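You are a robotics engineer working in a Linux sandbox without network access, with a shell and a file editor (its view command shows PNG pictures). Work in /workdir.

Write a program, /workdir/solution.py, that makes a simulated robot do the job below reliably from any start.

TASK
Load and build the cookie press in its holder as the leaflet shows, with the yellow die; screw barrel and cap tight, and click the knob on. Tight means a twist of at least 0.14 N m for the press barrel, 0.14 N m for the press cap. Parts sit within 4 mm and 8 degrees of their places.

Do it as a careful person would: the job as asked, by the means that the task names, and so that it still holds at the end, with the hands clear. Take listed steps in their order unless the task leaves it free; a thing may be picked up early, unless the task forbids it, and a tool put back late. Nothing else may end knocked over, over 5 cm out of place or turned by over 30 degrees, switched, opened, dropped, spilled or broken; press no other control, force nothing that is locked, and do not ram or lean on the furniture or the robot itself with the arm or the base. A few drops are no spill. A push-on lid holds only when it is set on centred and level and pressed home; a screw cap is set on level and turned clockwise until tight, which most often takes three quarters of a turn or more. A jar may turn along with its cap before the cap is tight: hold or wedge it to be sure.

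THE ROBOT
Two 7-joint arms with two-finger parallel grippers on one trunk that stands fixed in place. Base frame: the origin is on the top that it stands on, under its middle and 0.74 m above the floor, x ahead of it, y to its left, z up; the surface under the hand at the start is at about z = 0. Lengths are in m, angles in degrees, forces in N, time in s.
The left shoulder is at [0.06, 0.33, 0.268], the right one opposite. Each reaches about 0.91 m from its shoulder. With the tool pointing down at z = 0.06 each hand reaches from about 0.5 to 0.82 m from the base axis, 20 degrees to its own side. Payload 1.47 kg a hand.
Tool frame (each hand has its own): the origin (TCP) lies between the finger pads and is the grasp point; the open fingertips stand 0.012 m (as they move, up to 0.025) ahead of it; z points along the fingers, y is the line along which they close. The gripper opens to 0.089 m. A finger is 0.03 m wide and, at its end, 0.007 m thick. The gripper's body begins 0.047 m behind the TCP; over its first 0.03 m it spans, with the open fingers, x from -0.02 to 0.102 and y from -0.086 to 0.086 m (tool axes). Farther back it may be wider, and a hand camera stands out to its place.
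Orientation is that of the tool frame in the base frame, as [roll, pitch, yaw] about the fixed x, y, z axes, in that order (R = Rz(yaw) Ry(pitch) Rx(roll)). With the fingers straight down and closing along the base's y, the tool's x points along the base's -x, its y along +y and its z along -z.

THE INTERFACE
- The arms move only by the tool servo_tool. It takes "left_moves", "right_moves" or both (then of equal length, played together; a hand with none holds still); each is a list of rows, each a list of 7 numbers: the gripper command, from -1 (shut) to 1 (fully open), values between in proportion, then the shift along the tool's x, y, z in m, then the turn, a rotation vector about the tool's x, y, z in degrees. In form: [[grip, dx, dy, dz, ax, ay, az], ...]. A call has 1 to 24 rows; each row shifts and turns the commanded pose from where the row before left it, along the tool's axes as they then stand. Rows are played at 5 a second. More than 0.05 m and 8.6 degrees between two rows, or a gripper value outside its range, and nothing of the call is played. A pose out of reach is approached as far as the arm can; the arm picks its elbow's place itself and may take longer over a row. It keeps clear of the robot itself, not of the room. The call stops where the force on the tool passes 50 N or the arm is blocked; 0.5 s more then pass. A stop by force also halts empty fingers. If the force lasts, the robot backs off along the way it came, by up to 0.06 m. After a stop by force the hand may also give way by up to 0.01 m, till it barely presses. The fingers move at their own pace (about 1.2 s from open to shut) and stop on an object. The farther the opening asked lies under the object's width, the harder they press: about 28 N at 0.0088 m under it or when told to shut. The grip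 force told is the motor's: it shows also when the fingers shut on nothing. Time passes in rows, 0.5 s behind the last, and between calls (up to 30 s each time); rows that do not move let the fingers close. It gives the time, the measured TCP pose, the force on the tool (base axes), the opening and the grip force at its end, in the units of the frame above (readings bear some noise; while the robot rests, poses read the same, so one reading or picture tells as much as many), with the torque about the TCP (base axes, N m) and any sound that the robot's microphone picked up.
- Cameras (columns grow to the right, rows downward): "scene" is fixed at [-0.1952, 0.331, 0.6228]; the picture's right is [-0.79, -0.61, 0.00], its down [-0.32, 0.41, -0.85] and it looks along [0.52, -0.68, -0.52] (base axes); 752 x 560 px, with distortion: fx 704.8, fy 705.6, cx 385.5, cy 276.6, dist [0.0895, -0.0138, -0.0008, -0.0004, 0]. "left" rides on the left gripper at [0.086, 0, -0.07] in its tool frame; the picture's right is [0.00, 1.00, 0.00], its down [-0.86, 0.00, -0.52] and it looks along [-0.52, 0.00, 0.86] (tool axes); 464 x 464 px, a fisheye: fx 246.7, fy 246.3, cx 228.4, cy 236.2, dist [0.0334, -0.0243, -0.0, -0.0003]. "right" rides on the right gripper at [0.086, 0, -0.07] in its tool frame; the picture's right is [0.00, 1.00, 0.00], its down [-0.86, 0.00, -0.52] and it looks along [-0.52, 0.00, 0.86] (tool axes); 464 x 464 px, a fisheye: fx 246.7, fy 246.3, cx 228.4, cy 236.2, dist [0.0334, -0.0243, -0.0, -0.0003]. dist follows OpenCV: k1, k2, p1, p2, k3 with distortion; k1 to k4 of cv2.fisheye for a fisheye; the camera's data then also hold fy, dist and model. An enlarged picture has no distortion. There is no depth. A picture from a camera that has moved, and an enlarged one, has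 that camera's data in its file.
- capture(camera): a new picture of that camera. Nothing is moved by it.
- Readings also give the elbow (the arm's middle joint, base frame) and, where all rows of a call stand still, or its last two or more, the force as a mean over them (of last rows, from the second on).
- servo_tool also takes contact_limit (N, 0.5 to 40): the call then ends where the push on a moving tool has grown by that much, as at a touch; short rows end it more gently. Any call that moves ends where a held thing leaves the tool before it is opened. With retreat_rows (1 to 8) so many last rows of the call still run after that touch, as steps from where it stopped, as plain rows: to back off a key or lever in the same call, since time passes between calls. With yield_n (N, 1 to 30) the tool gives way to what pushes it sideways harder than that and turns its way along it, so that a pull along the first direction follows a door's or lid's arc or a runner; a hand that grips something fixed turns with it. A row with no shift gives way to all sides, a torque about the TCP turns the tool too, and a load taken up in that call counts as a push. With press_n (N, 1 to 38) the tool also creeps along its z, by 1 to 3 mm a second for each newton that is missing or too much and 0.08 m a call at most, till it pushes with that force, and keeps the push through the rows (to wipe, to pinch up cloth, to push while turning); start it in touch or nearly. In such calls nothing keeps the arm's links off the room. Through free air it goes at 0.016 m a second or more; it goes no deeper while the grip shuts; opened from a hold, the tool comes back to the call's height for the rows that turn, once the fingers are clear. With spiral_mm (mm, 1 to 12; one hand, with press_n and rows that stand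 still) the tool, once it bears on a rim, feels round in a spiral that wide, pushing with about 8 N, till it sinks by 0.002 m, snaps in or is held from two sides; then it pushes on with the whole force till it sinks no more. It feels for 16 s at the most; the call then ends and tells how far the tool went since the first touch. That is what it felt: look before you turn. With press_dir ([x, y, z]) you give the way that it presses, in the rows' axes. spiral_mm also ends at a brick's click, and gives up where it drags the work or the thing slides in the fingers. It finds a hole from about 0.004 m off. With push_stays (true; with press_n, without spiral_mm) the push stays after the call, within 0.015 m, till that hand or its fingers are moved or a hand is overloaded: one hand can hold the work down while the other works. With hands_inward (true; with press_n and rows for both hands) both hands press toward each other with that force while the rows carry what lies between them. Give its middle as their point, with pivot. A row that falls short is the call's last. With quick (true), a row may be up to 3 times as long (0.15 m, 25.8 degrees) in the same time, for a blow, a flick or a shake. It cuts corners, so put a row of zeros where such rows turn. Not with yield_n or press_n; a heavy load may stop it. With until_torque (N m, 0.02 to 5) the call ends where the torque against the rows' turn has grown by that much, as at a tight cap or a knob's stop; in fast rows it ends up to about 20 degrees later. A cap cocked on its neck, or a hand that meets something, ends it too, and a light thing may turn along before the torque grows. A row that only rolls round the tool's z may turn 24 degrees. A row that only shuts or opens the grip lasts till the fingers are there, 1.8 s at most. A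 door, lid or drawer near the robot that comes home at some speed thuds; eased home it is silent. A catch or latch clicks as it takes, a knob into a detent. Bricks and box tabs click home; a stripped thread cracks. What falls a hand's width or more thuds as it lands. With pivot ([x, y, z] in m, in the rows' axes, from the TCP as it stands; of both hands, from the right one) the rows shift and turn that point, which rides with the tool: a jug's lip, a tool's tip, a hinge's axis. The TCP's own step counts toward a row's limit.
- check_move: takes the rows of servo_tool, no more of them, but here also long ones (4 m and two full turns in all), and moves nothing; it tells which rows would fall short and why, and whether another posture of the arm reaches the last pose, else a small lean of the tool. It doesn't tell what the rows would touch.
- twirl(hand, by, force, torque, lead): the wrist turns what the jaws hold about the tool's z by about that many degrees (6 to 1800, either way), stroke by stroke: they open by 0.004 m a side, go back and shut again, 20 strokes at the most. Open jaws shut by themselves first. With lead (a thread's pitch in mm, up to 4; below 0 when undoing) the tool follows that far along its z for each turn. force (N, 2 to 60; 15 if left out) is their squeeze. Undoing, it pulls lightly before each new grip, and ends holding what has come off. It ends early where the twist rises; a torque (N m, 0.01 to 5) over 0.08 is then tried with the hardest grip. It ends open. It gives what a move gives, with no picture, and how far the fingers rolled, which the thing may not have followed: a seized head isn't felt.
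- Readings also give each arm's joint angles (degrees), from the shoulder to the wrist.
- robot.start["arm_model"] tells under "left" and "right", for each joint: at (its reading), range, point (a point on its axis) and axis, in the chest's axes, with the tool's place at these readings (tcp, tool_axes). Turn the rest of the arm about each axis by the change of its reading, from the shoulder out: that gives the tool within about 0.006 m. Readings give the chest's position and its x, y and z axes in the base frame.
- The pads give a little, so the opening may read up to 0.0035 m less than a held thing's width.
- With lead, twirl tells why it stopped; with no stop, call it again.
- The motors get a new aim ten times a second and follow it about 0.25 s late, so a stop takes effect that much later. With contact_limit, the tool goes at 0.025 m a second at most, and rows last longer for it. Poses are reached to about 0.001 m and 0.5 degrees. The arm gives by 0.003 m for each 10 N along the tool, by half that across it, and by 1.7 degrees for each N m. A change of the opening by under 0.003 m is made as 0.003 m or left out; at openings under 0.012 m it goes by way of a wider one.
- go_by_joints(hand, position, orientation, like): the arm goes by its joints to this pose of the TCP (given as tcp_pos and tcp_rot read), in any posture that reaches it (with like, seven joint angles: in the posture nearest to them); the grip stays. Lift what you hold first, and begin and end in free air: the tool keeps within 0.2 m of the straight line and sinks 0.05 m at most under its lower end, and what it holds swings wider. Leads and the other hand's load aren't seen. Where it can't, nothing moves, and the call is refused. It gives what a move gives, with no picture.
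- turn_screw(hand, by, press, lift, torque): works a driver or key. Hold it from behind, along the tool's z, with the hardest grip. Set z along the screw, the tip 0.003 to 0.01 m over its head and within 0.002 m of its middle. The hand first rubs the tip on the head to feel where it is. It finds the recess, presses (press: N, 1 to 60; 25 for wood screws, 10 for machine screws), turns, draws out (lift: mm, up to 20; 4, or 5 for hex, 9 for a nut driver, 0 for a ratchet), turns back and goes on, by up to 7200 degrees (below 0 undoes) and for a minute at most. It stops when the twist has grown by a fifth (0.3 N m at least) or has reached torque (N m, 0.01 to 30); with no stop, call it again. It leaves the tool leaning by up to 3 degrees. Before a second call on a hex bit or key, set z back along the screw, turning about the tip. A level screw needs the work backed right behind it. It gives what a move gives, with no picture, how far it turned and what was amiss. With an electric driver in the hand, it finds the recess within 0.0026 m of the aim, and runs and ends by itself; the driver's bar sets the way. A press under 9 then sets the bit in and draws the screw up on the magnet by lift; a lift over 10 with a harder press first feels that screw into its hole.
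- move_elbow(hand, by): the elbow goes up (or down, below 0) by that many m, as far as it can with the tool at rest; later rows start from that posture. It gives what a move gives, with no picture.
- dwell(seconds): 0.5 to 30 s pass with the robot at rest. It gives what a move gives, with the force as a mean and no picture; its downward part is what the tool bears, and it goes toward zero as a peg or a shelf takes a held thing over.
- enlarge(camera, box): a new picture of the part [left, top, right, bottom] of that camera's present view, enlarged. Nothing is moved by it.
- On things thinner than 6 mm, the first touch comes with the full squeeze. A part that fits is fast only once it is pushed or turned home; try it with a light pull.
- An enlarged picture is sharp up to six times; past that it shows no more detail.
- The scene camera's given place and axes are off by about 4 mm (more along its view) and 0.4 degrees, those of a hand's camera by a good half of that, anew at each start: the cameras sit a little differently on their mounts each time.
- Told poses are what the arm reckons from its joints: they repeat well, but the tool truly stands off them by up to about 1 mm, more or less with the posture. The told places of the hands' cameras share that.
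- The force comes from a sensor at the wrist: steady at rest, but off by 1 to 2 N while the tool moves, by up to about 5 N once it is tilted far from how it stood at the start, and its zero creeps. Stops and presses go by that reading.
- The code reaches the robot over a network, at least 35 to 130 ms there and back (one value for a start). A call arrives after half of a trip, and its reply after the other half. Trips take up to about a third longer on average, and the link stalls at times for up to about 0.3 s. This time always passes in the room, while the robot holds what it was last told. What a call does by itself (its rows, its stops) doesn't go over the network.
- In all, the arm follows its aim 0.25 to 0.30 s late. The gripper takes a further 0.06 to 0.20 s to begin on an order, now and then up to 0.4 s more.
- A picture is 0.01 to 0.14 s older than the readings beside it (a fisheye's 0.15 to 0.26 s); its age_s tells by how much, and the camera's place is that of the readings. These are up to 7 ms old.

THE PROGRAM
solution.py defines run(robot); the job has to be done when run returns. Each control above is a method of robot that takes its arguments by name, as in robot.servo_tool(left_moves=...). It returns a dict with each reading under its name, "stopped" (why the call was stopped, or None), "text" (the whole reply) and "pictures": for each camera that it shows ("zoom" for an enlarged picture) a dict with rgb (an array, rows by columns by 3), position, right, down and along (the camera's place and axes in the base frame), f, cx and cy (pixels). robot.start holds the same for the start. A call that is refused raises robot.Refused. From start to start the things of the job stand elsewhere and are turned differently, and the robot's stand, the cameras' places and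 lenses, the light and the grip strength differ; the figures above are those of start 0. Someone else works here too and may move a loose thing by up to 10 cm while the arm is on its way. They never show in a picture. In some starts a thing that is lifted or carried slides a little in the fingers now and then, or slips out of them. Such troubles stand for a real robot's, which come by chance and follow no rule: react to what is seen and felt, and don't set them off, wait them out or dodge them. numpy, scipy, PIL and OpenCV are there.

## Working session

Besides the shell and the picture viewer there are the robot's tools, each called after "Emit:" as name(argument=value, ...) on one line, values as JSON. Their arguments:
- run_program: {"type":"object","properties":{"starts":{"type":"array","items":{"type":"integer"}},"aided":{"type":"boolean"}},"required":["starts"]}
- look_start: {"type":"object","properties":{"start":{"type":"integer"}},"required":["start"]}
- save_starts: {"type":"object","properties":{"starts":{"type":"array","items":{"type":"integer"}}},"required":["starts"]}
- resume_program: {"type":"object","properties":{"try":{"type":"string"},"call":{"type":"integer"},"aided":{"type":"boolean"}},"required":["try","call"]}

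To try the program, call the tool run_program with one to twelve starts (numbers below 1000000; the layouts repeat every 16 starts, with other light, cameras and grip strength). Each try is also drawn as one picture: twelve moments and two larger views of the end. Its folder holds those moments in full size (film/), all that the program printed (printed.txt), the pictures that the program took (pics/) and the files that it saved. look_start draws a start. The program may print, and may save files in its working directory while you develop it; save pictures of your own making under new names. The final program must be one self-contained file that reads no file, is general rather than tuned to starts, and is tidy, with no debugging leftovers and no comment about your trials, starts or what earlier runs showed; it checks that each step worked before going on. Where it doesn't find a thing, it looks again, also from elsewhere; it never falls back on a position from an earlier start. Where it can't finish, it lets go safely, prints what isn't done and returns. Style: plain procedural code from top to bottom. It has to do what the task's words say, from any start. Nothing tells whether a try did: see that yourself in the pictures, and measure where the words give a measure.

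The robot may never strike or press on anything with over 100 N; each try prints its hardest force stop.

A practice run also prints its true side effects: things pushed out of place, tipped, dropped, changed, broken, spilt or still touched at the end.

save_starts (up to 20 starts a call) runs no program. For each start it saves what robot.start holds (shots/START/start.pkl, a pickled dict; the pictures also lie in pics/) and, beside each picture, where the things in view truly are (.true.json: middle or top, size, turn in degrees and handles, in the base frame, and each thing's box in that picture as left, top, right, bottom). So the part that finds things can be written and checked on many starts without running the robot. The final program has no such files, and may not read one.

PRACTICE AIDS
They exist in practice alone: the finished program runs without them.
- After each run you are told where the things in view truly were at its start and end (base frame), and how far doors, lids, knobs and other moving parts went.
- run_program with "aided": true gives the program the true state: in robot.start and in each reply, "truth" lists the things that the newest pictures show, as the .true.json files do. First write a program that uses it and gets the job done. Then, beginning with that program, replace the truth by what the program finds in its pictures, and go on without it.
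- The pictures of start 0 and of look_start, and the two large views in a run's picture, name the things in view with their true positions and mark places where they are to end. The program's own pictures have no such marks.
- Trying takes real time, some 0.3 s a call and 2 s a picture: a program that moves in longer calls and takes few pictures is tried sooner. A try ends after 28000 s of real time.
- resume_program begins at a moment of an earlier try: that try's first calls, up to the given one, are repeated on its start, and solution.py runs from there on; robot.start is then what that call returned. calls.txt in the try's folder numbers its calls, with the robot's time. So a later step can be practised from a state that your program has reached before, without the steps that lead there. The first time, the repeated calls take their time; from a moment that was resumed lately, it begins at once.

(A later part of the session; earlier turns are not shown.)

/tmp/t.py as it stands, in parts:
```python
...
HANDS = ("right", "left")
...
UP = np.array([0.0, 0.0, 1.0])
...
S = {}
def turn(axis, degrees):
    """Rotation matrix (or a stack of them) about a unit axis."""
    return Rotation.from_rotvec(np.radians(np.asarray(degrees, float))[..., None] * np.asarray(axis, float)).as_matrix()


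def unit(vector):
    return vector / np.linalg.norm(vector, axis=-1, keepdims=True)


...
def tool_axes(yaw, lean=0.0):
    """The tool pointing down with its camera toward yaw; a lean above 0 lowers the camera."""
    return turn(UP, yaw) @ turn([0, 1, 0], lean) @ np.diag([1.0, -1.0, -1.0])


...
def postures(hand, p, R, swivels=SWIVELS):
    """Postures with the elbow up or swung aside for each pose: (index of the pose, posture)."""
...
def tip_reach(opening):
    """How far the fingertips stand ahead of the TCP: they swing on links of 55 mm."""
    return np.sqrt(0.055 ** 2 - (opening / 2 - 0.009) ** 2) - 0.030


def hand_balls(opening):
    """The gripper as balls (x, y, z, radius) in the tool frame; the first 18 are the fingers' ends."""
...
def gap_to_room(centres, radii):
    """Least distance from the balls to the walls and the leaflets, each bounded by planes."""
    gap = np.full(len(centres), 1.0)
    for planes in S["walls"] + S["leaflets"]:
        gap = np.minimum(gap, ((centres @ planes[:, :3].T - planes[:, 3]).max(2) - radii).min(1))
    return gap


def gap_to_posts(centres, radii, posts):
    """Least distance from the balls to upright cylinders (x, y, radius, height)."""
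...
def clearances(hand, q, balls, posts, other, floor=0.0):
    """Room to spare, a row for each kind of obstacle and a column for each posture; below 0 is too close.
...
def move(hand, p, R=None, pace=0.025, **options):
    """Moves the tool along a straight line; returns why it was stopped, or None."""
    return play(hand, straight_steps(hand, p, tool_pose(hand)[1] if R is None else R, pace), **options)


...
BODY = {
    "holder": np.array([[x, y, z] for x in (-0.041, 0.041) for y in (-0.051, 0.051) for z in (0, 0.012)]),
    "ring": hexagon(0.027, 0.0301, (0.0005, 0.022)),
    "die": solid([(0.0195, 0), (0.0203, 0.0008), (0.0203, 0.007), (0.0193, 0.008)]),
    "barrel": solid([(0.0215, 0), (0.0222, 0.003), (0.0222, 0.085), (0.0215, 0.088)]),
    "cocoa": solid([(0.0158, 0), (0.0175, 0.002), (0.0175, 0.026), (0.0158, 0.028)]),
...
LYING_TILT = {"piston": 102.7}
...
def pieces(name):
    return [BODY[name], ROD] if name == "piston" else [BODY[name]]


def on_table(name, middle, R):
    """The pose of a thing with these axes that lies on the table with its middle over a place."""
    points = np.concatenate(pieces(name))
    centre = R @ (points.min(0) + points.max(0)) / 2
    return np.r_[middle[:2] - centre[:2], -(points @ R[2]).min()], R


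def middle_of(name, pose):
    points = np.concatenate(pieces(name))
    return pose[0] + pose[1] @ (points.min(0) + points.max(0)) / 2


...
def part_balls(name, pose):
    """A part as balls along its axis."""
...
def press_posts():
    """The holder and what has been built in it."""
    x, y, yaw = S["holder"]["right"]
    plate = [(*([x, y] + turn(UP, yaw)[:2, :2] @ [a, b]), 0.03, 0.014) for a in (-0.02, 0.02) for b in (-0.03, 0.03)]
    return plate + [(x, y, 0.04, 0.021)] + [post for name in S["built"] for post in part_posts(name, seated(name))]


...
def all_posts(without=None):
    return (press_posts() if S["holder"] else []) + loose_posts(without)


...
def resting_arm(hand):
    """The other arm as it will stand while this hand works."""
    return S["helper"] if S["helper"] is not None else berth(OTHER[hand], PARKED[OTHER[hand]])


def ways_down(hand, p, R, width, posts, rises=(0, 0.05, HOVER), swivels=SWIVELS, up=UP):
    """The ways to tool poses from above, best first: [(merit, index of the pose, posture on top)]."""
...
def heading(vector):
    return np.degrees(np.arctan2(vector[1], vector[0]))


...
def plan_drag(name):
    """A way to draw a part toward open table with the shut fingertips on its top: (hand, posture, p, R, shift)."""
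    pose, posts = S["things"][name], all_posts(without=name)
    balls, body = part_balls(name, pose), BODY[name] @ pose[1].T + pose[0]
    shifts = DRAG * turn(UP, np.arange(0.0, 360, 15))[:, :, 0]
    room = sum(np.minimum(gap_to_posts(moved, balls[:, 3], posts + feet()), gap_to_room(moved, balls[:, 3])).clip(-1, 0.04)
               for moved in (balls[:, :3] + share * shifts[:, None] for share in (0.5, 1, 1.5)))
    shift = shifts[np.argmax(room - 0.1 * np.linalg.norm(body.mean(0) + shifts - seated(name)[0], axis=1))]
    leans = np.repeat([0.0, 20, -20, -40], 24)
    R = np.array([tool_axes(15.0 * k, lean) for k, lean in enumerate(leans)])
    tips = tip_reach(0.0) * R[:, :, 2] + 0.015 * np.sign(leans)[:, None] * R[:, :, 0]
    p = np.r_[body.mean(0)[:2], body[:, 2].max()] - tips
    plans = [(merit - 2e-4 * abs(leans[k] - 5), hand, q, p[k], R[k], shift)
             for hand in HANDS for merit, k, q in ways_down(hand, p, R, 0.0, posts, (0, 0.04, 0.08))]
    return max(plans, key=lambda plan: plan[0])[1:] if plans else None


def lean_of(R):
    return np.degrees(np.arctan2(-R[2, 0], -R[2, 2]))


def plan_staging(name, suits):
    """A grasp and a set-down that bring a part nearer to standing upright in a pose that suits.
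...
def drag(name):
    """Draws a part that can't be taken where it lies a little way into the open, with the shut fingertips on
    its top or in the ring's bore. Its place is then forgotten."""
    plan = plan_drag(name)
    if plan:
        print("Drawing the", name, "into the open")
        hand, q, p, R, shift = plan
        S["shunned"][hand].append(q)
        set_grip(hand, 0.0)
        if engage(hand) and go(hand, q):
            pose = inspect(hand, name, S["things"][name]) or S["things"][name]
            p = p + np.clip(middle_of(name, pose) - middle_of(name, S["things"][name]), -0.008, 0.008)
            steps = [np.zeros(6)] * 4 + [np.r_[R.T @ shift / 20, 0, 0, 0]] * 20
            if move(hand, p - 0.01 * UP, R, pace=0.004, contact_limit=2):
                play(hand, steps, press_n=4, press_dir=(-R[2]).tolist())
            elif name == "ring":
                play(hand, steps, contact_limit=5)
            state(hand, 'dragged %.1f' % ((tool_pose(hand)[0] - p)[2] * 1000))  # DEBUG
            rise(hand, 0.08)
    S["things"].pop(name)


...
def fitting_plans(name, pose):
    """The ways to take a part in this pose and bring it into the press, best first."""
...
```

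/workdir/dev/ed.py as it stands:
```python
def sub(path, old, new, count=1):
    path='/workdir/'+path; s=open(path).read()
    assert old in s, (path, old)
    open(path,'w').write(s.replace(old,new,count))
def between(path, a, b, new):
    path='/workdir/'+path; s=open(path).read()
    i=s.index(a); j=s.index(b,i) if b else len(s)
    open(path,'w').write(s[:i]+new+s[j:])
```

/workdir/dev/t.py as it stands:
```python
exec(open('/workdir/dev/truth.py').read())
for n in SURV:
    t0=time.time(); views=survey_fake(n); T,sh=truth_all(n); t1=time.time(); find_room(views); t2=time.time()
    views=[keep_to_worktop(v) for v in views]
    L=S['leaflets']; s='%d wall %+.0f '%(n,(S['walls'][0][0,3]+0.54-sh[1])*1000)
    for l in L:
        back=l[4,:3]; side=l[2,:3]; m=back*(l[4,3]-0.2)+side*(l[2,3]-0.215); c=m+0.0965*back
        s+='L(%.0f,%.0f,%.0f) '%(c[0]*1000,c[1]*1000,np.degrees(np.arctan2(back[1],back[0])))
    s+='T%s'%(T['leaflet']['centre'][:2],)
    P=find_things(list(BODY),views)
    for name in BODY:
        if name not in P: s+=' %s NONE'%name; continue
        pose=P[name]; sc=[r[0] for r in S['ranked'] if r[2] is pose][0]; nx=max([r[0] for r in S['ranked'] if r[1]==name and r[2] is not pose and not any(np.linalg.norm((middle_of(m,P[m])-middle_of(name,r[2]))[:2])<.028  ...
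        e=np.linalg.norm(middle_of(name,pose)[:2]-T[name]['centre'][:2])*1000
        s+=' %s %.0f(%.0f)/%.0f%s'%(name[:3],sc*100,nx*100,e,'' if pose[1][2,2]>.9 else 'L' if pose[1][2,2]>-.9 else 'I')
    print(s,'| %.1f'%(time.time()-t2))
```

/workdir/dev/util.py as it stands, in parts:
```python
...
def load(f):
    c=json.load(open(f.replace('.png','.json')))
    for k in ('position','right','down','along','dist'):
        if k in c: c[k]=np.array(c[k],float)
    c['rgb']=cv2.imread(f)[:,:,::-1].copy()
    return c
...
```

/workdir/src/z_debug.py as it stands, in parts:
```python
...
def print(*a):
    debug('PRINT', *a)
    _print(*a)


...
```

```bash
cd /workdir; cat dev/t22.py; cat dev/t4.py; ls runs | tail -40; ls runs/043_start*/ | head -60
```

```text
exec(open('/workdir/dev/t14.py').read().split("if __name__")[0].replace("q[0]; S","(q[0] if len(q) else PARKED[h]); S"))
def debug(*a): pass
def pics(run, a, b):
    fs = sorted([f for f in glob.glob(f'/workdir/runs/{run}/pics/*.png') if ('_left' in f or '_right' in f)], key=lambda f: int(f.split('/')[-1].split('_')[0]))
    return [f for f in fs if a < int(f.split('/')[-1].split('_')[0]) <= b]
CASES=[('043_start12','s222_barrel.pkl',170,400,'barrel',(0.497,-0.316,0.022)),('043_start0','s449_cocoa.pkl',410,640,'cocoa',(0.064,-0.019,0.017)),('043_start3','s295_barrel.pkl',250,480,'barrel',(0.004,-0.074,0.022))]
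if __name__=='__main__':
  ims=[]
  for run,ck,a,b,name,at in CASES:
    fs=pics(run,a,b); out=''
    for k in range(0,min(len(fs),48),8):
        views = replay(run, ck, fs[k:k+8])
        read_table(views)
        r=[(s,p) for s,n,p in S['ranked'] if n==name]
        out+=' | '+' '.join('%.2f e%.0f u%.0f'%(s,np.linalg.norm(middle_of(name,p)[:2]-at[:2])*1000,p[1][2,2]) for s,p in r)
        if k==0:
          for v in views:
            c = project(v, np.array(at)).astype(int)
            x = v['rgb'][:, :, ::-1].copy(); y = np.dstack([v['table'] * 200, v[COLOUR[name]] * 255, v[COLOUR[name]] * 255 + (1 - v['clear']) * 100]).clip(0, 255).astype(np.uint8)
            ims.append(np.vstack([cv2.resize(cv2.getRectSubPix(z, (80, 80), tuple(map(float, c))), (170, 170), interpolation=cv2.INTER_NEAREST) for z in (x, y)]))
    print(run,out,flush=True)
  tile(ims, 8, 'v/a.png')
exec(open('/workdir/dev/truth.py').read())
def setup(n):
    views=survey_fake(n); S.update(foreign=[],blanks=[],shunned={h:[] for h in HANDS}); find_room(views); views=[keep_to_worktop(v) for v in views]
    P=find_things(list(BODY),views); h=P.pop('holder')
    S.update(things=P,built=[],clutter=[],helper=None,active='right',random=np.random.default_rng(0),headroom=0.095)
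    S['holder']={k:np.r_[h[0][:2],heading(h[1][:,0])] for k in HANDS}
    S['clutter']=find_clutter(views); return views
if __name__=='__main__':
  ims=[]
  for n in SURV:
    views=setup(n); s='%d clutter %d: '%(n,len(S['clutter']))
    im=np.zeros(GRID.shape[:2]+(3,),np.uint8); im[S['worktop']]=(120,80,40); im[...,1]=np.nan_to_num(votes(views,'table'))*120
    for col,ps in (((255,255,255),all_posts()),((0,0,255),S['clutter'])):
        for x,y,r,h in ps: cv2.circle(im,(int((y+.75)/CELL),int((x+.08)/CELL)),int(r/CELL),col,1)
    for sp in free_spots('barrel'): cv2.circle(im,(int((sp[1]+.75)/CELL),int((sp[0]+.08)/CELL)),2,(0,255,255),-1)
    ims.append(im[::-1,::-1])
    t0=time.time()
    for name in GRIP:
        pl=plan_fitting_grasps(name,S['things'][name],HANDS)
        if pl: s+=' %s %s%.0f'%(name,pl[0]['hand'][0],pl[0]['merit']*1000)
        else:
            a=plan_staging(name,lambda p:bool(plan_fitting_grasps(name,p,HANDS)))
            if a is None: s+=' %s NONE'%name
            else: s+=' %s[%s%.0f l%.0f>%.0f w%.0f]'%(name.upper(),a['hand'][0],a['merit']*1000,lean_of(S['things'][name][1]@a['hold'][1].T),a['lean'],a['width']*1000)
        S['things'].pop(name); S['built'].append(name)
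    print(s,'%.1fs'%(time.time()-t0),flush=True)
  tile(ims[:9],3,'v/a.png')
033_start13
033_start14
033_start15
033_start7
034_start15
035_start15
036_start15
037_start14
037_start15
037_start5
037_start7
038_start15
039_start15
040_start15
041_start15
041_start31
042_start100
042_start101
042_start102
042_start103
042_start104
042_start105
042_start106
042_start107
042_start108
042_start109
042_start110
042_start112
043_start0
043_start1
043_start10
043_start11
043_start12
043_start2
043_start3
043_start4
043_start5
043_start6
043_start8
043_start9
runs/043_start0/:
calls.txt
d053_inspect_ring.jpg
d053_inspect_ring.pkl
d068_hold_ring.jpg
d068_hold_ring.pkl
d075_inspect_ring.jpg
d075_inspect_ring.pkl
d090_hold_ring.jpg
d090_hold_ring.pkl
d101_place_ring.jpg
d101_place_ring.pkl
d104_inspect_die.jpg
d104_inspect_die.pkl
d116_hold_die.jpg
d116_hold_die.pkl
d211_place_die.jpg
d211_place_die.pkl
d215_inspect_barrel.jpg
d215_inspect_barrel.pkl
d258_inspect_barrel.jpg
d258_inspect_barrel.pkl
d271_hold_barrel.jpg
d271_hold_barrel.pkl
d341_inspect_cocoa.jpg
d341_inspect_cocoa.pkl
d449_place_cocoa.jpg
d449_place_cocoa.pkl
d531_place_cocoa.jpg
d531_place_cocoa.pkl
d613_place_cocoa.jpg
d613_place_cocoa.pkl
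d695_place_cocoa.jpg
d695_place_cocoa.pkl
d775_place_cocoa.jpg
d775_place_cocoa.pkl
d807_place_cocoa.jpg
d807_place_cocoa.pkl
d813_place_cocoa.jpg
d813_place_cocoa.pkl
film
film.png
log.txt
pics
printed.txt
s049_ring.pkl
s101_die.pkl
s123_die.pkl
s211_barrel.pkl
s228_barrel.pkl
s332_cocoa.pkl
s365_cocoa.pkl
s449_cocoa.pkl
s531_cocoa.pkl
s613_cocoa.pkl
s695_cocoa.pkl
s775_cocoa.pkl
s807_cocoa.pkl
solution.py
```

```bash
cd /workdir; cat > dev/t25.py <<'EOF'
import pickle, time, sys
np.set_printoptions(precision=3, suppress=True, linewidth=200)
def debug(*a): pass
S.update(pickle.load(open('/workdir/runs/043_start0/s449_cocoa.pkl','rb')))
S['shunned']={h:[] for h in HANDS}; S['blanks']=[]
print({h:S['arm'][h]['foot'] for h in HANDS}, S['walls'])
name='cocoa'
pose=on_table(name,np.array([0.064,-0.019,0]),turn(UP,163.)@turn([1,0,0],90.))
S['things'][name]=pose
posts=all_posts(without=name)
balls, body = part_balls(name, pose), BODY[name] @ pose[1].T + pose[0]
leans = np.repeat([0.0, 20, -20, -40,40,-60], 24)
R = np.array([tool_axes(15.0 * k, lean) for k, lean in enumerate(leans)])
tips = tip_reach(0.0) * R[:, :, 2] + 0.015 * np.sign(leans)[:, None] * R[:, :, 0]
p = np.r_[body.mean(0)[:2], body[:, 2].max()] - tips
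for hand in HANDS:
    for rise in (0,0.04,0.08):
        index,q=postures(hand,p+rise*UP,R)
        c=clearances(hand,q,hand_balls(0.0),posts,resting_arm(hand))
        o=np.argsort(-c.min(0))[:4]
        for k in o: print(hand,rise,leans[index[k]],15*index[k]%360,np.round(c[:,k]*1000),np.round(q[k]))
EOF
cat src/[a-i]_*.py dev/t25.py > /tmp/t.py; python3 /tmp/t.py
```

```text
{'right': array([ 0.06, -0.33,  0.  ]), 'left': array([0.06, 0.33, 0.  ])} [array([[ 0.   ,  1.   ,  0.   , -0.536]]), array([[-1.   ,  0.   ,  0.   , -0.717]]), array([[-1.   ,  0.   ,  0.   , -0.716]])]
right 0 -60.0 165 [167. 311.   2.  64.  77. 114. 219.  -0. 238.  45.] [  52.   12.    0.  149.   59.   69. -161.]
right 0 -60.0 165 [131. 311.   2.  64.  77.  69. 219.  -0. 238.  45.] [   2.   18.   50.  150.   49.   58. -154.]
right 0 -60.0 165 [155. 311.   2.  64.  77. 115. 219.  -0. 238.  45.] [  78.   14.  -25.  148.   62.   73. -163.]
right 0 -60.0 165 [157. 311.   2.  64.  77. 100. 219.  -0. 238.  45.] [  27.   13.   25.  149.   56.   64. -158.]
right 0.04 -60.0 225 [154. 353.  42.  67. 117. 177. 219. -22. 120.  85.] [   5.   78.   80.  113.  -27.   99. -112.]
right 0.04 -60.0 225 [189. 353.  42. 112. 117. 201. 219. -22. 120.  85.] [  47.   30.   25.  114.   14.   93. -156.]
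right 0.04 -60.0 225 [182. 353.  42. 112. 117. 185. 219. -22. 120.  85.] [  25.   39.   50.  115.    3.   90. -144.]
right 0.04 -60.0 225 [164. 353.  42. 112. 117. 200. 219. -22. 120.  85.] [  70.   27.    0.  113.   22.   96. -164.]
right 0.08 -60.0 150 [ 21. 357.  82. 106. 157.  71. 215. -16. 250. 125.] [  99.  -21.  -50.  162.   54.   57. -139.]
right 0.08 -60.0 150 [ 93. 357.  82. 106. 157.  59. 215. -16. 250. 125.] [  24.  -15.   25.  160.   68.   76. -148.]
right 0.08 -60.0 150 [126. 357.  82. 106. 157.  26. 215. -16. 250. 125.] [  -2.  -20.   50.  160.   72.   84. -151.]
right 0.08 -60.0 150 [ 51. 357.  82. 106. 157.  71. 215. -16. 250. 125.] [  74.  -15.  -25.  161.   61.   65. -143.]
left 0 -60.0 120 [264. 359.   2.  91.  77. 230. 257.   0.  34.  45.] [  37.   56.   50.   97.  -11.   99. -142.]
left 0 -60.0 120 [264. 359.   2.  91.  77. 233. 257.   0.  32.  45.] [  57.   45.   25.   98.    4.   98. -157.]
left 0 -60.0 120 [227. 359.   2.  71.  77. 229. 257.   0.  34.  45.] [  23.   88.   80.   94.  -37.  112. -117.]
left 0 -60.0 165 [241. 311.   2.  64.  77. 198. 261.  -0. 159.  45.] [  62.   28.    0.  122.   40.   82. -158.]
left 0.04 -60.0 225 [307. 353.  42. 112. 117.  53. 250. -22. 210.  85.] [ 108.  -12.  -50.  164.   86.   49. -152.]
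left 0.04 -60.0 225 [307. 353.  42. 112. 117. 107. 250. -22. 210.  85.] [  33.   -8.   25.  164.   90.   61. -153.]
left 0.04 -60.0 225 [307. 353.  42. 112. 117. 107. 250. -22. 210.  85.] [  58.   -8.    0.  164.   89.   57. -153.]
left 0.04 -60.0 225 [307. 353.  42. 112. 117.  84. 250. -22. 210.  85.] [  83.   -8.  -25.  164.   88.   54. -153.]
left 0.08 -60.0 150 [298. 357.  82. 106. 157. 215. 259. -16. 126. 125.] [  66.   23.    0.  113.   31.   97. -156.]
left 0.08 -60.0 150 [298. 357.  82. 106. 157. 218. 259. -16. 118. 125.] [  88.   26.  -25.  112.   37.  102. -162.]
left 0.08 -60.0 150 [243. 357.  82. 106. 157. 200. 259. -16. 130. 125.] [   1.   69.   80.  114.  -15.   89. -109.]
left 0.08 -60.0 150 [298. 357.  82. 106. 157. 208. 259. -16. 130. 125.] [  21.   33.   50.  114.   15.   89. -139.]
```

```bash
cd /workdir; python3 - <<'EOF'
exec(open('/workdir/dev/ed.py').read())
sub('src/g_plan.py','leans = np.repeat([0.0, 20, -20, -40], 24)','leans = np.repeat([0.0, 20, -20, -40, -60], 24)')
sub('src/g_plan.py','''             for hand in HANDS for merit, k, q in ways_down(hand, p, R, 0.0, posts, (0, 0.04, 0.08))]''','''             for hand in HANDS for merit, k, q in ways_down(hand, p, R, 0.0, posts, (0, 0.04, 0.08), up=-R[:, :, 2])]''')
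sub('src/h_hold.py','''            if move(hand, p - 0.01 * UP, R, pace=0.004, contact_limit=2):''','''            if any(move(hand, p + height * UP, R, pace=0.004, contact_limit=2) for height in (0.006, -0.01)):''')
sub('src/h_hold.py','''            rise(hand, 0.08)
    S["things"].pop(name)''','''            rise(hand, 0.08, up=unit(UP - R[:, 2]))
    S["things"].pop(name)''')
EOF
cat > dev/t26.py <<'EOF'
import pickle, time, sys
np.set_printoptions(precision=3, suppress=True, linewidth=200)
def debug(*a): pass
S.update(pickle.load(open('/workdir/runs/043_start0/s449_cocoa.pkl','rb')))
S['shunned']={h:[] for h in HANDS}; S['blanks']=[]
rng=np.random.default_rng(int(sys.argv[1]))
S['things']={}; S['built']=['ring','die','barrel']
def slide(name,R,start,d):
    p=np.array(start,float)
    solid_=[(0,0,0.055,0.3),(0.06,-0.33,0.063,0.3),(0.06,0.33,0.063,0.3)]+press_posts()
    for _ in range(600):
        pose=on_table(name,p,R); body=np.concatenate(pieces(name))@R.T+pose[0]
        if min(gap_to_posts(body[None],np.zeros(len(body)),solid_)[0],gap_to_room(body[None],np.zeros(len(body)))[0]+0.004)<0.001: return pose
        p=p+0.002*d
    return None
T={'mast':(0,0),'footR':(0.06,-0.33),'footL':(0.06,0.33),'wall':None,'leaf':None,'holder':tuple(S['holder']['right'][:2])}
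for kind,target in T.items():
  for k in range(6):
    name=['cocoa','barrel','knob','ring','cap','piston'][k]
    if name=='barrel': S['built']=['ring','die']
    elif name=='ring': S['built']=[]
    else: S['built']=['ring','die','barrel']
    if target is not None:
        a=rng.uniform(-80,80) if kind!='holder' else rng.uniform(0,360); d=-turn(UP,a)[:,0]; start=np.r_[target,0]-0.13*d
    elif kind=='wall': d=np.array([0,-1.,0]); start=np.array([rng.uniform(0.15,0.45),-0.42,0])
    else: d=np.array([1.,0,0]); start=np.array([0.43,rng.uniform(-0.45,0.3),0])
    lying = name in('cocoa','barrel','piston') or rng.random()<0.5
    R=turn(UP,heading(d)+rng.normal()*25)@turn([1,0,0],LYING_TILT.get(name,90.)) if lying else turn(UP,rng.uniform(0,360))@turn([1,0,0],180.*rng.integers(2))
    pose=slide(name,R,start,d)
    if pose is None: continue
    S['things']={name:pose}; t0=time.time()
    f=fitting_plans(name,pose); p=None if f else plan_staging(name,anywhere); g=plan_drag(name)
    print(kind,name,np.round(middle_of(name,pose)[:2],3),'up %.0f'%R[2,2],'fit' if f else 'stage w%.0f'%(p['width']*1000) if p else '-----','drag %s lean %.0f'%(g[0],lean_of(g[3])) if g else 'NODRAG','%.0fs'%(time.time()-t0),flush=True)
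EOF
cat src/[a-i]_*.py dev/t26.py > /tmp/t.py; (python3 /tmp/t.py 1 > /tmp/o1.txt 2>&1 &  python3 /tmp/t.py 2 > /tmp/o2.txt 2>&1; wait); cat /tmp/o1.txt /tmp/o2.txt
```

```text
mast cocoa [0.076 0.003] up 0 ----- drag left lean -60 1s
mast barrel [ 0.05  -0.077] up 0 ----- drag left lean 20 1s
mast knob [ 0.061 -0.035] up 0 ----- NODRAG 1s
mast ring [ 0.079 -0.021] up -1 ----- NODRAG 1s
mast cap [0.082 0.009] up 0 ----- NODRAG 2s
mast piston [ 0.051 -0.031] up -0 ----- drag right lean -60 1s
footR cocoa [ 0.103 -0.4  ] up 0 ----- NODRAG 0s
footR barrel [ 0.111 -0.386] up 0 ----- NODRAG 0s
footR knob [ 0.123 -0.277] up 0 ----- NODRAG 1s
footR ring [ 0.081 -0.238] up -1 stage w70 drag right lean -40 0s
footR cap [ 0.149 -0.32 ] up 0 ----- NODRAG 2s
footR piston [ 0.08  -0.255] up -0 ----- NODRAG 1s
footL cocoa [0.1   0.256] up 0 ----- NODRAG 1s
footL barrel [0.139 0.407] up 0 ----- drag left lean -40 0s
footL knob [0.091 0.402] up 0 ----- NODRAG 0s
footL ring [0.151 0.32 ] up 0 ----- drag left lean -60 0s
footL cap [0.11  0.405] up 1 stage w70 NODRAG 3s
footL piston [0.134 0.332] up -0 ----- NODRAG 0s
wall cocoa [ 0.376 -0.52 ] up 0 ----- NODRAG 0s
wall barrel [ 0.396 -0.504] up 0 ----- drag right lean -60 1s
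wall knob [ 0.386 -0.522] up 0 ----- NODRAG 0s
wall ring [ 0.207 -0.508] up 0 ----- drag right lean -60 0s
wall cap [ 0.408 -0.512] up -1 stage w70 drag right lean -60 2s
wall piston [ 0.232 -0.522] up -0 ----- NODRAG 0s
leaf cocoa [0.524 0.034] up 0 ----- drag left lean -0 1s
leaf barrel [0.514 0.177] up 0 ----- drag left lean -0 1s
leaf knob [ 0.518 -0.289] up -1 stage w48 drag right lean -0 1s
leaf ring [ 0.516 -0.337] up 0 ----- drag right lean -0 1s
leaf cap [ 0.504 -0.133] up -1 stage w70 drag right lean -0 3s
leaf piston [0.556 0.055] up -0 ----- drag right lean -0 1s
holder cocoa [ 0.368 -0.263] up 0 ----- drag right lean -0 1s
holder barrel [ 0.288 -0.257] up 0 stage w52 drag left lean -0 1s
holder knob [ 0.338 -0.264] up 0 ----- drag right lean -0 1s
holder ring [ 0.409 -0.158] up 1 fit drag right lean -0 1s
holder cap [ 0.292 -0.107] up 1 fit drag right lean -0 2s
holder piston [ 0.266 -0.142] up -0 stage w17 drag right lean -0 1s
mast cocoa [ 0.058 -0.046] up 0 ----- drag right lean -60 1s
mast barrel [0.066 0.08 ] up 0 stage w61 drag left lean -0 1s
mast knob [0.067 0.019] up -1 ----- drag left lean -60 5s
mast ring [ 0.07  -0.051] up 1 stage w70 drag left lean -40 1s
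mast cap [ 0.046 -0.068] up 0 ----- drag left lean -40 2s
mast piston [ 0.066 -0.015] up -0 ----- drag left lean -60 1s
footR cocoa [ 0.082 -0.251] up 0 ----- NODRAG 1s
footR barrel [ 0.148 -0.357] up 0 ----- NODRAG 1s
footR knob [ 0.131 -0.363] up -1 ----- NODRAG 3s
footR ring [ 0.14  -0.375] up -1 ----- NODRAG 1s
footR cap [ 0.135 -0.285] up 0 ----- NODRAG 2s
footR piston [ 0.11  -0.385] up -0 ----- NODRAG 0s
footL cocoa [0.134 0.37 ] up 0 ----- NODRAG 0s
footL barrel [0.132 0.361] up 0 ----- NODRAG 0s
footL knob [0.138 0.334] up 1 ----- NODRAG 3s
footL ring [0.103 0.414] up 1 stage w70 drag left lean -40 0s
footL cap [0.15 0.33] up -1 stage w61 NODRAG 5s
footL piston [0.13  0.259] up -0 stage w17 NODRAG 1s
wall cocoa [ 0.162 -0.52 ] up 0 ----- NODRAG 1s
wall barrel [ 0.287 -0.516] up 0 ----- drag right lean -60 1s
wall knob [ 0.401 -0.522] up 0 ----- NODRAG 1s
wall ring [ 0.328 -0.51 ] up -1 stage w70 drag right lean -60 1s
wall cap [ 0.209 -0.512] up 0 ----- drag right lean -60 2s
wall piston [ 0.331 -0.504] up -0 ----- NODRAG 1s
leaf cocoa [ 0.7   -0.435] up 0 ----- NODRAG 1s
leaf barrel [ 0.498 -0.375] up 0 fit drag right lean -0 0s
leaf knob [ 0.518 -0.084] up 1 stage w38 drag right lean -0 4s
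leaf ring [0.506 0.113] up -1 stage w70 drag right lean -0 2s
leaf cap [ 0.502 -0.07 ] up 1 fit drag right lean -0 2s
leaf piston [ 0.52  -0.034] up -0 ----- drag right lean -0 1s
holder cocoa [ 0.307 -0.114] up 0 ----- drag right lean -0 1s
holder barrel [ 0.345 -0.263] up 0 stage w52 drag right lean -0 1s
holder knob [ 0.307 -0.116] up 0 ----- drag right lean -0 1s
holder ring [ 0.394 -0.137] up 0 stage w70 drag right lean -0 1s
holder cap [ 0.258 -0.165] up 0 stage w61 drag left lean -0 2s
holder piston [ 0.26  -0.133] up -0 stage w26 drag right lean -0 1s
```

```bash
cd /workdir; python3 - <<'EOF'
exec(open('/workdir/dev/ed.py').read())
sub('src/g_plan.py','leans = np.repeat([0.0, 20, -20, -40, -60], 24)','leans = np.repeat([0.0, 20, -20, -40, -60, -75], 24)')
EOF
cat src/[a-i]_*.py dev/t26.py > /tmp/t.py; (python3 /tmp/t.py 1 > /tmp/o1.txt 2>&1 &  python3 /tmp/t.py 2 > /tmp/o2.txt 2>&1; wait); cat /tmp/o1.txt /tmp/o2.txt | grep -E "^(mast|wall|foot)"; cat dev/show.sh; W=170 dev/show.sh 043_start0 400 455 | uniq -f1 | tail -30; grep -c REFUSED runs/043_start0/log.txt; sed -n 445,452p runs/043_start0/calls.txt | cut -c1-150
```

```text
mast cocoa [0.076 0.003] up 0 ----- drag left lean -60 1s
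mast barrel [ 0.05  -0.077] up 0 ----- drag left lean 20 1s
mast knob [ 0.061 -0.035] up 0 ----- NODRAG 1s
mast ring [ 0.079 -0.021] up -1 ----- drag left lean -75 1s
mast cap [0.082 0.009] up 0 ----- drag left lean -75 2s
mast piston [ 0.051 -0.031] up -0 ----- drag left lean -75 1s
footR cocoa [ 0.103 -0.4  ] up 0 ----- NODRAG 1s
footR barrel [ 0.111 -0.386] up 0 ----- NODRAG 1s
footR knob [ 0.123 -0.277] up 0 ----- NODRAG 1s
footR ring [ 0.081 -0.238] up -1 stage w70 drag right lean -40 1s
footR cap [ 0.149 -0.32 ] up 0 ----- drag right lean -75 2s
footR piston [ 0.08  -0.255] up -0 ----- NODRAG 1s
footL cocoa [0.1   0.256] up 0 ----- NODRAG 1s
footL barrel [0.139 0.407] up 0 ----- drag left lean -40 0s
footL knob [0.091 0.402] up 0 ----- NODRAG 0s
footL ring [0.151 0.32 ] up 0 ----- drag left lean -75 1s
footL cap [0.11  0.405] up 1 stage w70 drag left lean -75 3s
footL piston [0.134 0.332] up -0 ----- NODRAG 1s
wall cocoa [ 0.376 -0.52 ] up 0 ----- drag right lean -75 1s
wall barrel [ 0.396 -0.504] up 0 ----- drag right lean -60 1s
wall knob [ 0.386 -0.522] up 0 ----- drag right lean -75 1s
wall ring [ 0.207 -0.508] up 0 ----- drag right lean -60 0s
wall cap [ 0.408 -0.512] up -1 stage w70 drag right lean -60 2s
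wall piston [ 0.232 -0.522] up -0 ----- drag right lean -75 1s
mast cocoa [ 0.058 -0.046] up 0 ----- drag right lean -60 1s
mast barrel [0.066 0.08 ] up 0 stage w61 drag left lean -0 1s
mast knob [0.067 0.019] up -1 ----- drag left lean -75 5s
mast ring [ 0.07  -0.051] up 1 stage w70 drag left lean -40 1s
mast cap [ 0.046 -0.068] up 0 ----- drag left lean -40 2s
mast piston [ 0.066 -0.015] up -0 ----- drag left lean -60 1s
footR cocoa [ 0.082 -0.251] up 0 ----- NODRAG 1s
footR barrel [ 0.148 -0.357] up 0 ----- drag right lean -75 1s
footR knob [ 0.131 -0.363] up -1 ----- NODRAG 3s
footR ring [ 0.14  -0.375] up -1 ----- drag right lean -75 1s
footR cap [ 0.135 -0.285] up 0 ----- drag right lean -75 2s
footR piston [ 0.11  -0.385] up -0 ----- NODRAG 0s
footL cocoa [0.134 0.37 ] up 0 ----- NODRAG 1s
footL barrel [0.132 0.361] up 0 ----- NODRAG 0s
footL knob [0.138 0.334] up 1 ----- NODRAG 3s
footL ring [0.103 0.414] up 1 stage w70 drag left lean -40 0s
footL cap [0.15 0.33] up -1 stage w61 NODRAG 5s
footL piston [0.13  0.259] up -0 stage w17 NODRAG 1s
wall cocoa [ 0.162 -0.52 ] up 0 ----- drag right lean -75 1s
wall barrel [ 0.287 -0.516] up 0 ----- drag right lean -75 1s
wall knob [ 0.401 -0.522] up 0 ----- NODRAG 1s
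wall ring [ 0.328 -0.51 ] up -1 stage w70 drag right lean -60 1s
wall cap [ 0.209 -0.512] up 0 ----- drag right lean -75 2s
wall piston [ 0.331 -0.504] up -0 ----- NODRAG 1s
#!/bin/bash
# usage: dev/show.sh run [from to]
grep -v "  leg \|inspect .* score\|  step \| station \|holder fit\|in place\|truth place\|torque grew" /workdir/runs/$1/log.txt | awk -v a=${2:-0} -v b=${3:-99999} '{n=substr($1,2)+0; if(n>=a && n<=b) print}' | sed 's/stopped in row \([0-9]*\) ([a-z]* hand): the *f*o*r*c*e*/STOP\1/' | cut -c1-${W:-140}
[417] things cap 437 -162 1; vanilla 413 -242 1; piston 401 -317 1; knob 144 -440 1;
[417] PRINT Looking for the cocoa
[442] things cap 437 -162 1; vanilla 413 -242 1; piston 401 -317 1; knob 144 -440 1;
[449] ==== cocoa 675.2
[449] PRINT Looking for the cocoa
0
445 670.5 s servo_tool
446 671.4 s servo_tool
447 673.1 s servo_tool
448 675.2 s go_by_joints
449 675.3 s enlarge
450 676.2 s servo_tool
451 679.6 s go_by_joints
452 682.9 s go_by_joints
```

```bash
cd /workdir; for d in runs/04[123]_*; do echo "== $d"; grep -E "handover|pick knob|NO WAY|REFUSED" $d/log.txt | cut -c1-150; done 2>/dev/null | head -120
```

```text
== runs/041_start15
[448] pick knob right lean -30 [-53. -47.  20. 169.   1.  84. 152.]
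[452] REFUSED right [-23. -40.  15. 160.   1.  77. 141.] [-53. -47.  20. 169.   1.  84. 152.]
[454] REFUSED right [-44. -44.  17. 162.   3.  84. 152.] [-53. -47.  20. 169.   1.  84. 152.]
[456] REFUSED right [-47. -42.  21. 161.  -3.  86. 143.] [-53. -47.  20. 169.   1.  84. 152.]
[456] NO WAY right [-47. -42.  21. 161.  -3.  86. 143.] [-53. -47.  20. 169.   1.  84. 152.]
[456] pick knob right lean 30 [-53. -47.  20. 169.   1.  84. -28.]
[484] handover right [  0. -37.  22. 145.  14.  71. 134.] [  32.   37.   -4.  113.   90.   92. -150.] 0.02267687868991751
[510] pick knob right lean -0 [ 33. -44.  20. 168.  17.  56. 158.]
== runs/041_start31
[445] pick knob right lean -68 [ 69.   6. -85. 151. -12.  93. 167.]
[475] handover right [  1. -38.  22. 145.  14.  71. 134.] [  32.   37.   -4.  113.   90.   92. -150.] 0.022673135114033828
[504] pick knob right lean -0 [ 35. -41.  20. 166.  16.  54. -10.]
== runs/042_start100
[436] pick knob left lean -0 [  57.    7.    0.  125.    0.   48. -123.]
[463] handover right [  1. -38.  22. 145.  14.  71. 104.] [  42.   20.   -4.  144.  127.   80. -166.] 0.02090391485394307
[493] pick knob right lean -0 [  2. -34.  -0. 163.  -0.  50.  97.]
== runs/042_start101
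[411] handover left [ 12.  51.  83.  82. -51.  89.  31.] [ 99.  33. -21. 123. -39. 101. 155.] 0.010348521940860056
[420] NO WAY right [ 114.   12. -119.   55.    4.  110.   -2.] [ 99.  33. -21. 123. -39. 101. 155.]
[423] handover right [  1. -37.  22. 145.  14.  71.  89.] [  80.   16.  -29.  154.  157.   81. -168.] 0.019964211722594095
[458] pick knob right lean -0 [-25.  19.  66. 122. -23.  52.  84.]
== runs/042_start102
[425] pick knob right lean -0 [ 50.  -0.  -0. 134.   0.  46. 140.]
[663] REFUSED right [-50. -63.  26. 138.  24. 102. -77.] [-56. -81.  25. 143.  27. 114. -40.]
== runs/042_start103
[483] pick knob left lean -15 [ 59.  51.  27.  64.  -9.  60. -56.]
[506] handover right [  0. -38.  22. 145.  14.  71. 104.] [  42.   20.   -4.  144.  127.   80. -166.] 0.02090923729406642
[539] pick knob right lean -0 [  2. -34.  -0. 163.  -0.  50. 107.]
== runs/042_start104
[368] NO WAY right [141. -69. -46. 171. -44.  76. -16.] [ 14. -58.  20. 158.  17.  79. -69.]
[371] NO WAY right [146. -71. -33. 158. -31.  90. -16.] [ 45. -14.   0. 149.  -0.  45. -15.]
[371] NO WAY right [146. -71. -33. 158. -31.  90. -16.] [ -5. -41.  -0. 169.  -0.  53. -25.]
[371] NO WAY right [146. -71. -33. 158. -31.  90. -16.] [  7. -38.  -0. 167.  -0.  51.   7.]
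[371] NO WAY right [146. -71. -33. 158. -31.  90. -16.] [ 63. -28.   0. 160.  -0.  47. -17.]
[475] pick knob right lean 15 [ -49.  -43.   27.  169.    7.   43. -122.]
[496] handover right [ 10. -59.  21. 155.  18.  83. 124.] [  46.   19.   -5.  146.  115.   84. -166.] 0.02293830426076881
[524] pick knob right lean -0 [ -5. -42.  -0. 168.  -0.  54. 120.]
== runs/042_start105
[531] handover right [  1. -37.  22. 145.  14.  71. 119.] [  36.   27.   -4.  131.  106.   85. -158.] 0.02272249945384961
[559] pick knob right lean -0 [  7. -31.   0. 162.  -0.  49.  52.]
[609] handover right [  1. -37.  22. 145.  14.  71. 104.] [  42.   19.   -4.  145.  127.   80. -167.] 0.022653659897665122
[641] pick knob right lean -0 [  -9.  -50.   20.  170.   18.   59. -125.]
== runs/042_start106
[374] pick knob right lean 7 [ -0. -49.  21. 170.  27.  61.  74.]
[392] handover right [-16. -70.  42. 148.  39.  94. 125.] [  35.   24.   -5.  136.   90.   91. -161.] 0.021553850360233055
[418] pick knob right lean -0 [-12. -41.  20. 166.  16.  54. 124.]
== runs/042_start107
[236] REFUSED right [142. -47. -34. 172. -59.  90. 146.] [113. -34. -41. 158. -55.  89. -31.]
[237] REFUSED right [142. -47. -34. 172. -59.  90. 146.] [113. -34. -41. 158. -55.  89. -31.]
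[503] pick knob right lean 22 [-13. -47.  -0. 169.   1.  81.   2.]
[524] handover right [  5. -48.  22. 150.  17.  76. 136.] [  36.   32.   -4.  123.   93.   90. -154.] 0.022647993295446756
[552] pick knob right lean -0 [  4. -31.   0. 162.   0.  49. 139.]
== runs/042_start108
[406] handover right [  1. -37.  22. 145.  14.  71. 104.] [  42.   20.   -4.  144.  127.   80. -166.] 0.020902085514009332
[439] pick knob right lean -0 [-67. -35.  40. 158.  27.  53. -94.]
== runs/042_start109
[434] handover right [  1. -37.  22. 145.  14.  71. 119.] [  35.   27.   -4.  131.  106.   85. -158.] 0.022718166661304516
[460] pick knob right lean -0 [  2. -46.   0. 170.   0.  56. 122.]
== runs/042_start110
[431] pick knob right lean -7 [ 30. -35.  40. 157.  21.  60. 142.]
[454] handover right [-17. -56.  43. 144.  35.  84. 126.] [  31.   29.   -5.  128.   87.   93. -157.] 0.02166865718000416
[480] pick knob right lean -0 [ -3. -48.  20. 170.  18.  58. 126.]
== runs/042_start112
[383] pick knob right lean -22 [-56. -50.  19. 169.   3.  79. 148.]
[405] handover right [  1. -37.  22. 144.  14.  71. 134.] [  32.   37.   -4.  113.   90.   92. -150.] 0.022674098360546856
[433] pick knob right lean -0 [ 33. -44.  20. 168.  17.  56. -97.]
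== runs/043_start0
== runs/043_start1
== runs/043_start10
== runs/043_start11
[401] NO WAY left [  0. -30.  -0. 130.  -0.  80.   0.] [162.  84. -91. 110.  41.  76.  78.]
[401] NO WAY left [  0. -30.  -0. 130.  -0.  80.   0.] [149.  48. -58. 107. -16.  71. 120.]
[401] NO WAY left [  0. -30.  -0. 130.  -0.  80.   0.] [ 161.   79.  -91.  112.   44.   75. -105.]
[683] pick knob right lean 22 [-13. -47.  -0. 169.   1.  81.   2.]
[707] handover right [  5. -48.  22. 150.  17.  76. 135.] [  36.   32.   -4.  123.   93.   90. -154.] 0.02258945861464029
[735] pick knob right lean -0 [  2. -34.   0. 163.   0.  50. 137.]
== runs/043_start12
[802] handover right [  1. -37.  22. 145.  14.  71. 104.] [  42.   20.   -4.  144.  127.   80. -166.] 0.020904386836648817
[835] pick knob right lean -0 [-66. -35.  40. 158.  27.  53. -94.]
== runs/043_start2
[521] handover right [  9. -42.  -0. 150.   0.  72. 114.] [  45.   34.   -3.  118.  115.   78. -154.] 0.023861640913986553
[545] pick knob right lean -0 [ -7. -13.  -0. 147.   0.  46.  83.]
== runs/043_start3
== runs/043_start4
== runs/043_start5
[465] handover left [ 12.  51.  83.  82. -51.  89.  31.] [ 99.  33. -21. 123. -39. 101. 155.] 0.011243510649288212
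[474] NO WAY right [ 114.   12. -118.   55.    4.  110.   -2.] [ 99.  33. -21. 123. -39. 101. 155.]
[477] handover right [  0. -37.  22. 145.  14.  71.  89.] [  80.   16.  -29.  154.  157.   81. -168.] 0.019969965711289124
[513] pick knob right lean -0 [-25.  20.  65. 122. -23.  52.  84.]
== runs/043_start6
[498] pick knob right lean -0 [ 50.   0.   0. 133.  -0.  46. 140.]
[523] handover right [-17. -55.  43. 144.  34.  83. 127.] [  30.   29.   -5.  128.   87.   93. -157.] 0.02167615771957304
[549] pick knob right lean -0 [ -3. -48.  20. 170.  18.  58. 126.]
[601] handover right [-17. -55.  43. 144.  34.  83. 127.] [  30.   29.   -5.  128.   87.   93. -157.] 0.02215208482237137
[634] pick knob right lean -0 [ 81.  51. -99. 134.  55.  69. 100.]
[634] NO WAY right [-17. -55.  43. 144.  34.  83. 127.] [ 81.  51. -99. 134.  55.  69. 100.]
[634] pick knob right lean -0 [  81.   51.  -99.  134.   55.   69. -125.]
[634] NO WAY right [-17. -55.  43. 144.  34.  83. 127.] [  81.   51.  -99.  134.   55.   69. -125.]
[634] pick knob right lean -0 [  81.   51.  -99.  134.   55.   69. -140.]
[634] NO WAY right [-17. -55.  43. 144.  34.  83. 127.] [  81.   51.  -99.  134.   55.   69. -140.]
[640] handover right [-17. -55.  43. 144.  34.  83. 127.] [  30.   29.   -5.  128.   87.   93. -157.] 0.022150084822371373
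[666] pick knob right lean -0 [  81.   51.  -99.  134.   55.   69. -155.]
[666] NO WAY right [-17. -55.  43. 144.  34.  83. 127.] [  81.   51.  -99.  134.   55.   69. -155.]
[666] pick knob right lean -0 [ 81.  51. -99. 134.  55.  69. 115.]
[666] NO WAY right [-17. -55.  43. 144.  34.  83. 127.] [ 81.  51. -99. 134.  55.  69. 115.]
[666] pick knob right lean -0 [ 81.  51. -99. 134.  55.  69. 130.]
[666] NO WAY right [-17. -55.  43. 144.  34.  83. 127.] [ 81.  51. -99. 134.  55.  69. 130.]
[672] handover right [-17. -55.  43. 144.  34.  83. 127.] [  30.   29.   -5.  128.   87.   93. -157.] 0.02214808482237137
[698] pick knob right lean -0 [ 81.  51. -99. 134.  55.  69. -50.]
[698] NO WAY right [-17. -55.  43. 144.  34.  83. 127.] [ 81.  51. -99. 134.  55.  69. -50.]
[698] pick knob right lean -0 [ 81.  51. -99. 134.  55.  69. 145.]
[698] NO WAY right [-17. -55.  43. 144.  34.  83. 127.] [ 81.  51. -99. 134.  55.  69. 145.]
[698] pick knob right lean -0 [ 81.  51. -99. 134.  55.  69. -35.]
[698] NO WAY right [-17. -55.  43. 144.  34.  83. 127.] [ 81.  51. -99. 134.  55.  69. -35.]
[704] handover right [-17. -55.  43. 144.  34.  83. 127.] [  30.   29.   -5.  128.   87.   93. -157.] 0.02214488482237137
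[730] pick knob right lean -0 [ 81.  51. -99. 134.  55.  69. 160.]
[730] NO WAY right [-17. -55.  43. 144.  34.  83. 126.] [ 81.  51. -99. 134.  55.  69. 160.]
[730] pick knob right lean -0 [ 81.  51. -99. 134.  55.  69. -20.]
[730] NO WAY right [-17. -55.  43. 144.  34.  83. 126.] [ 81.  51. -99. 134.  55.  69. -20.]
```

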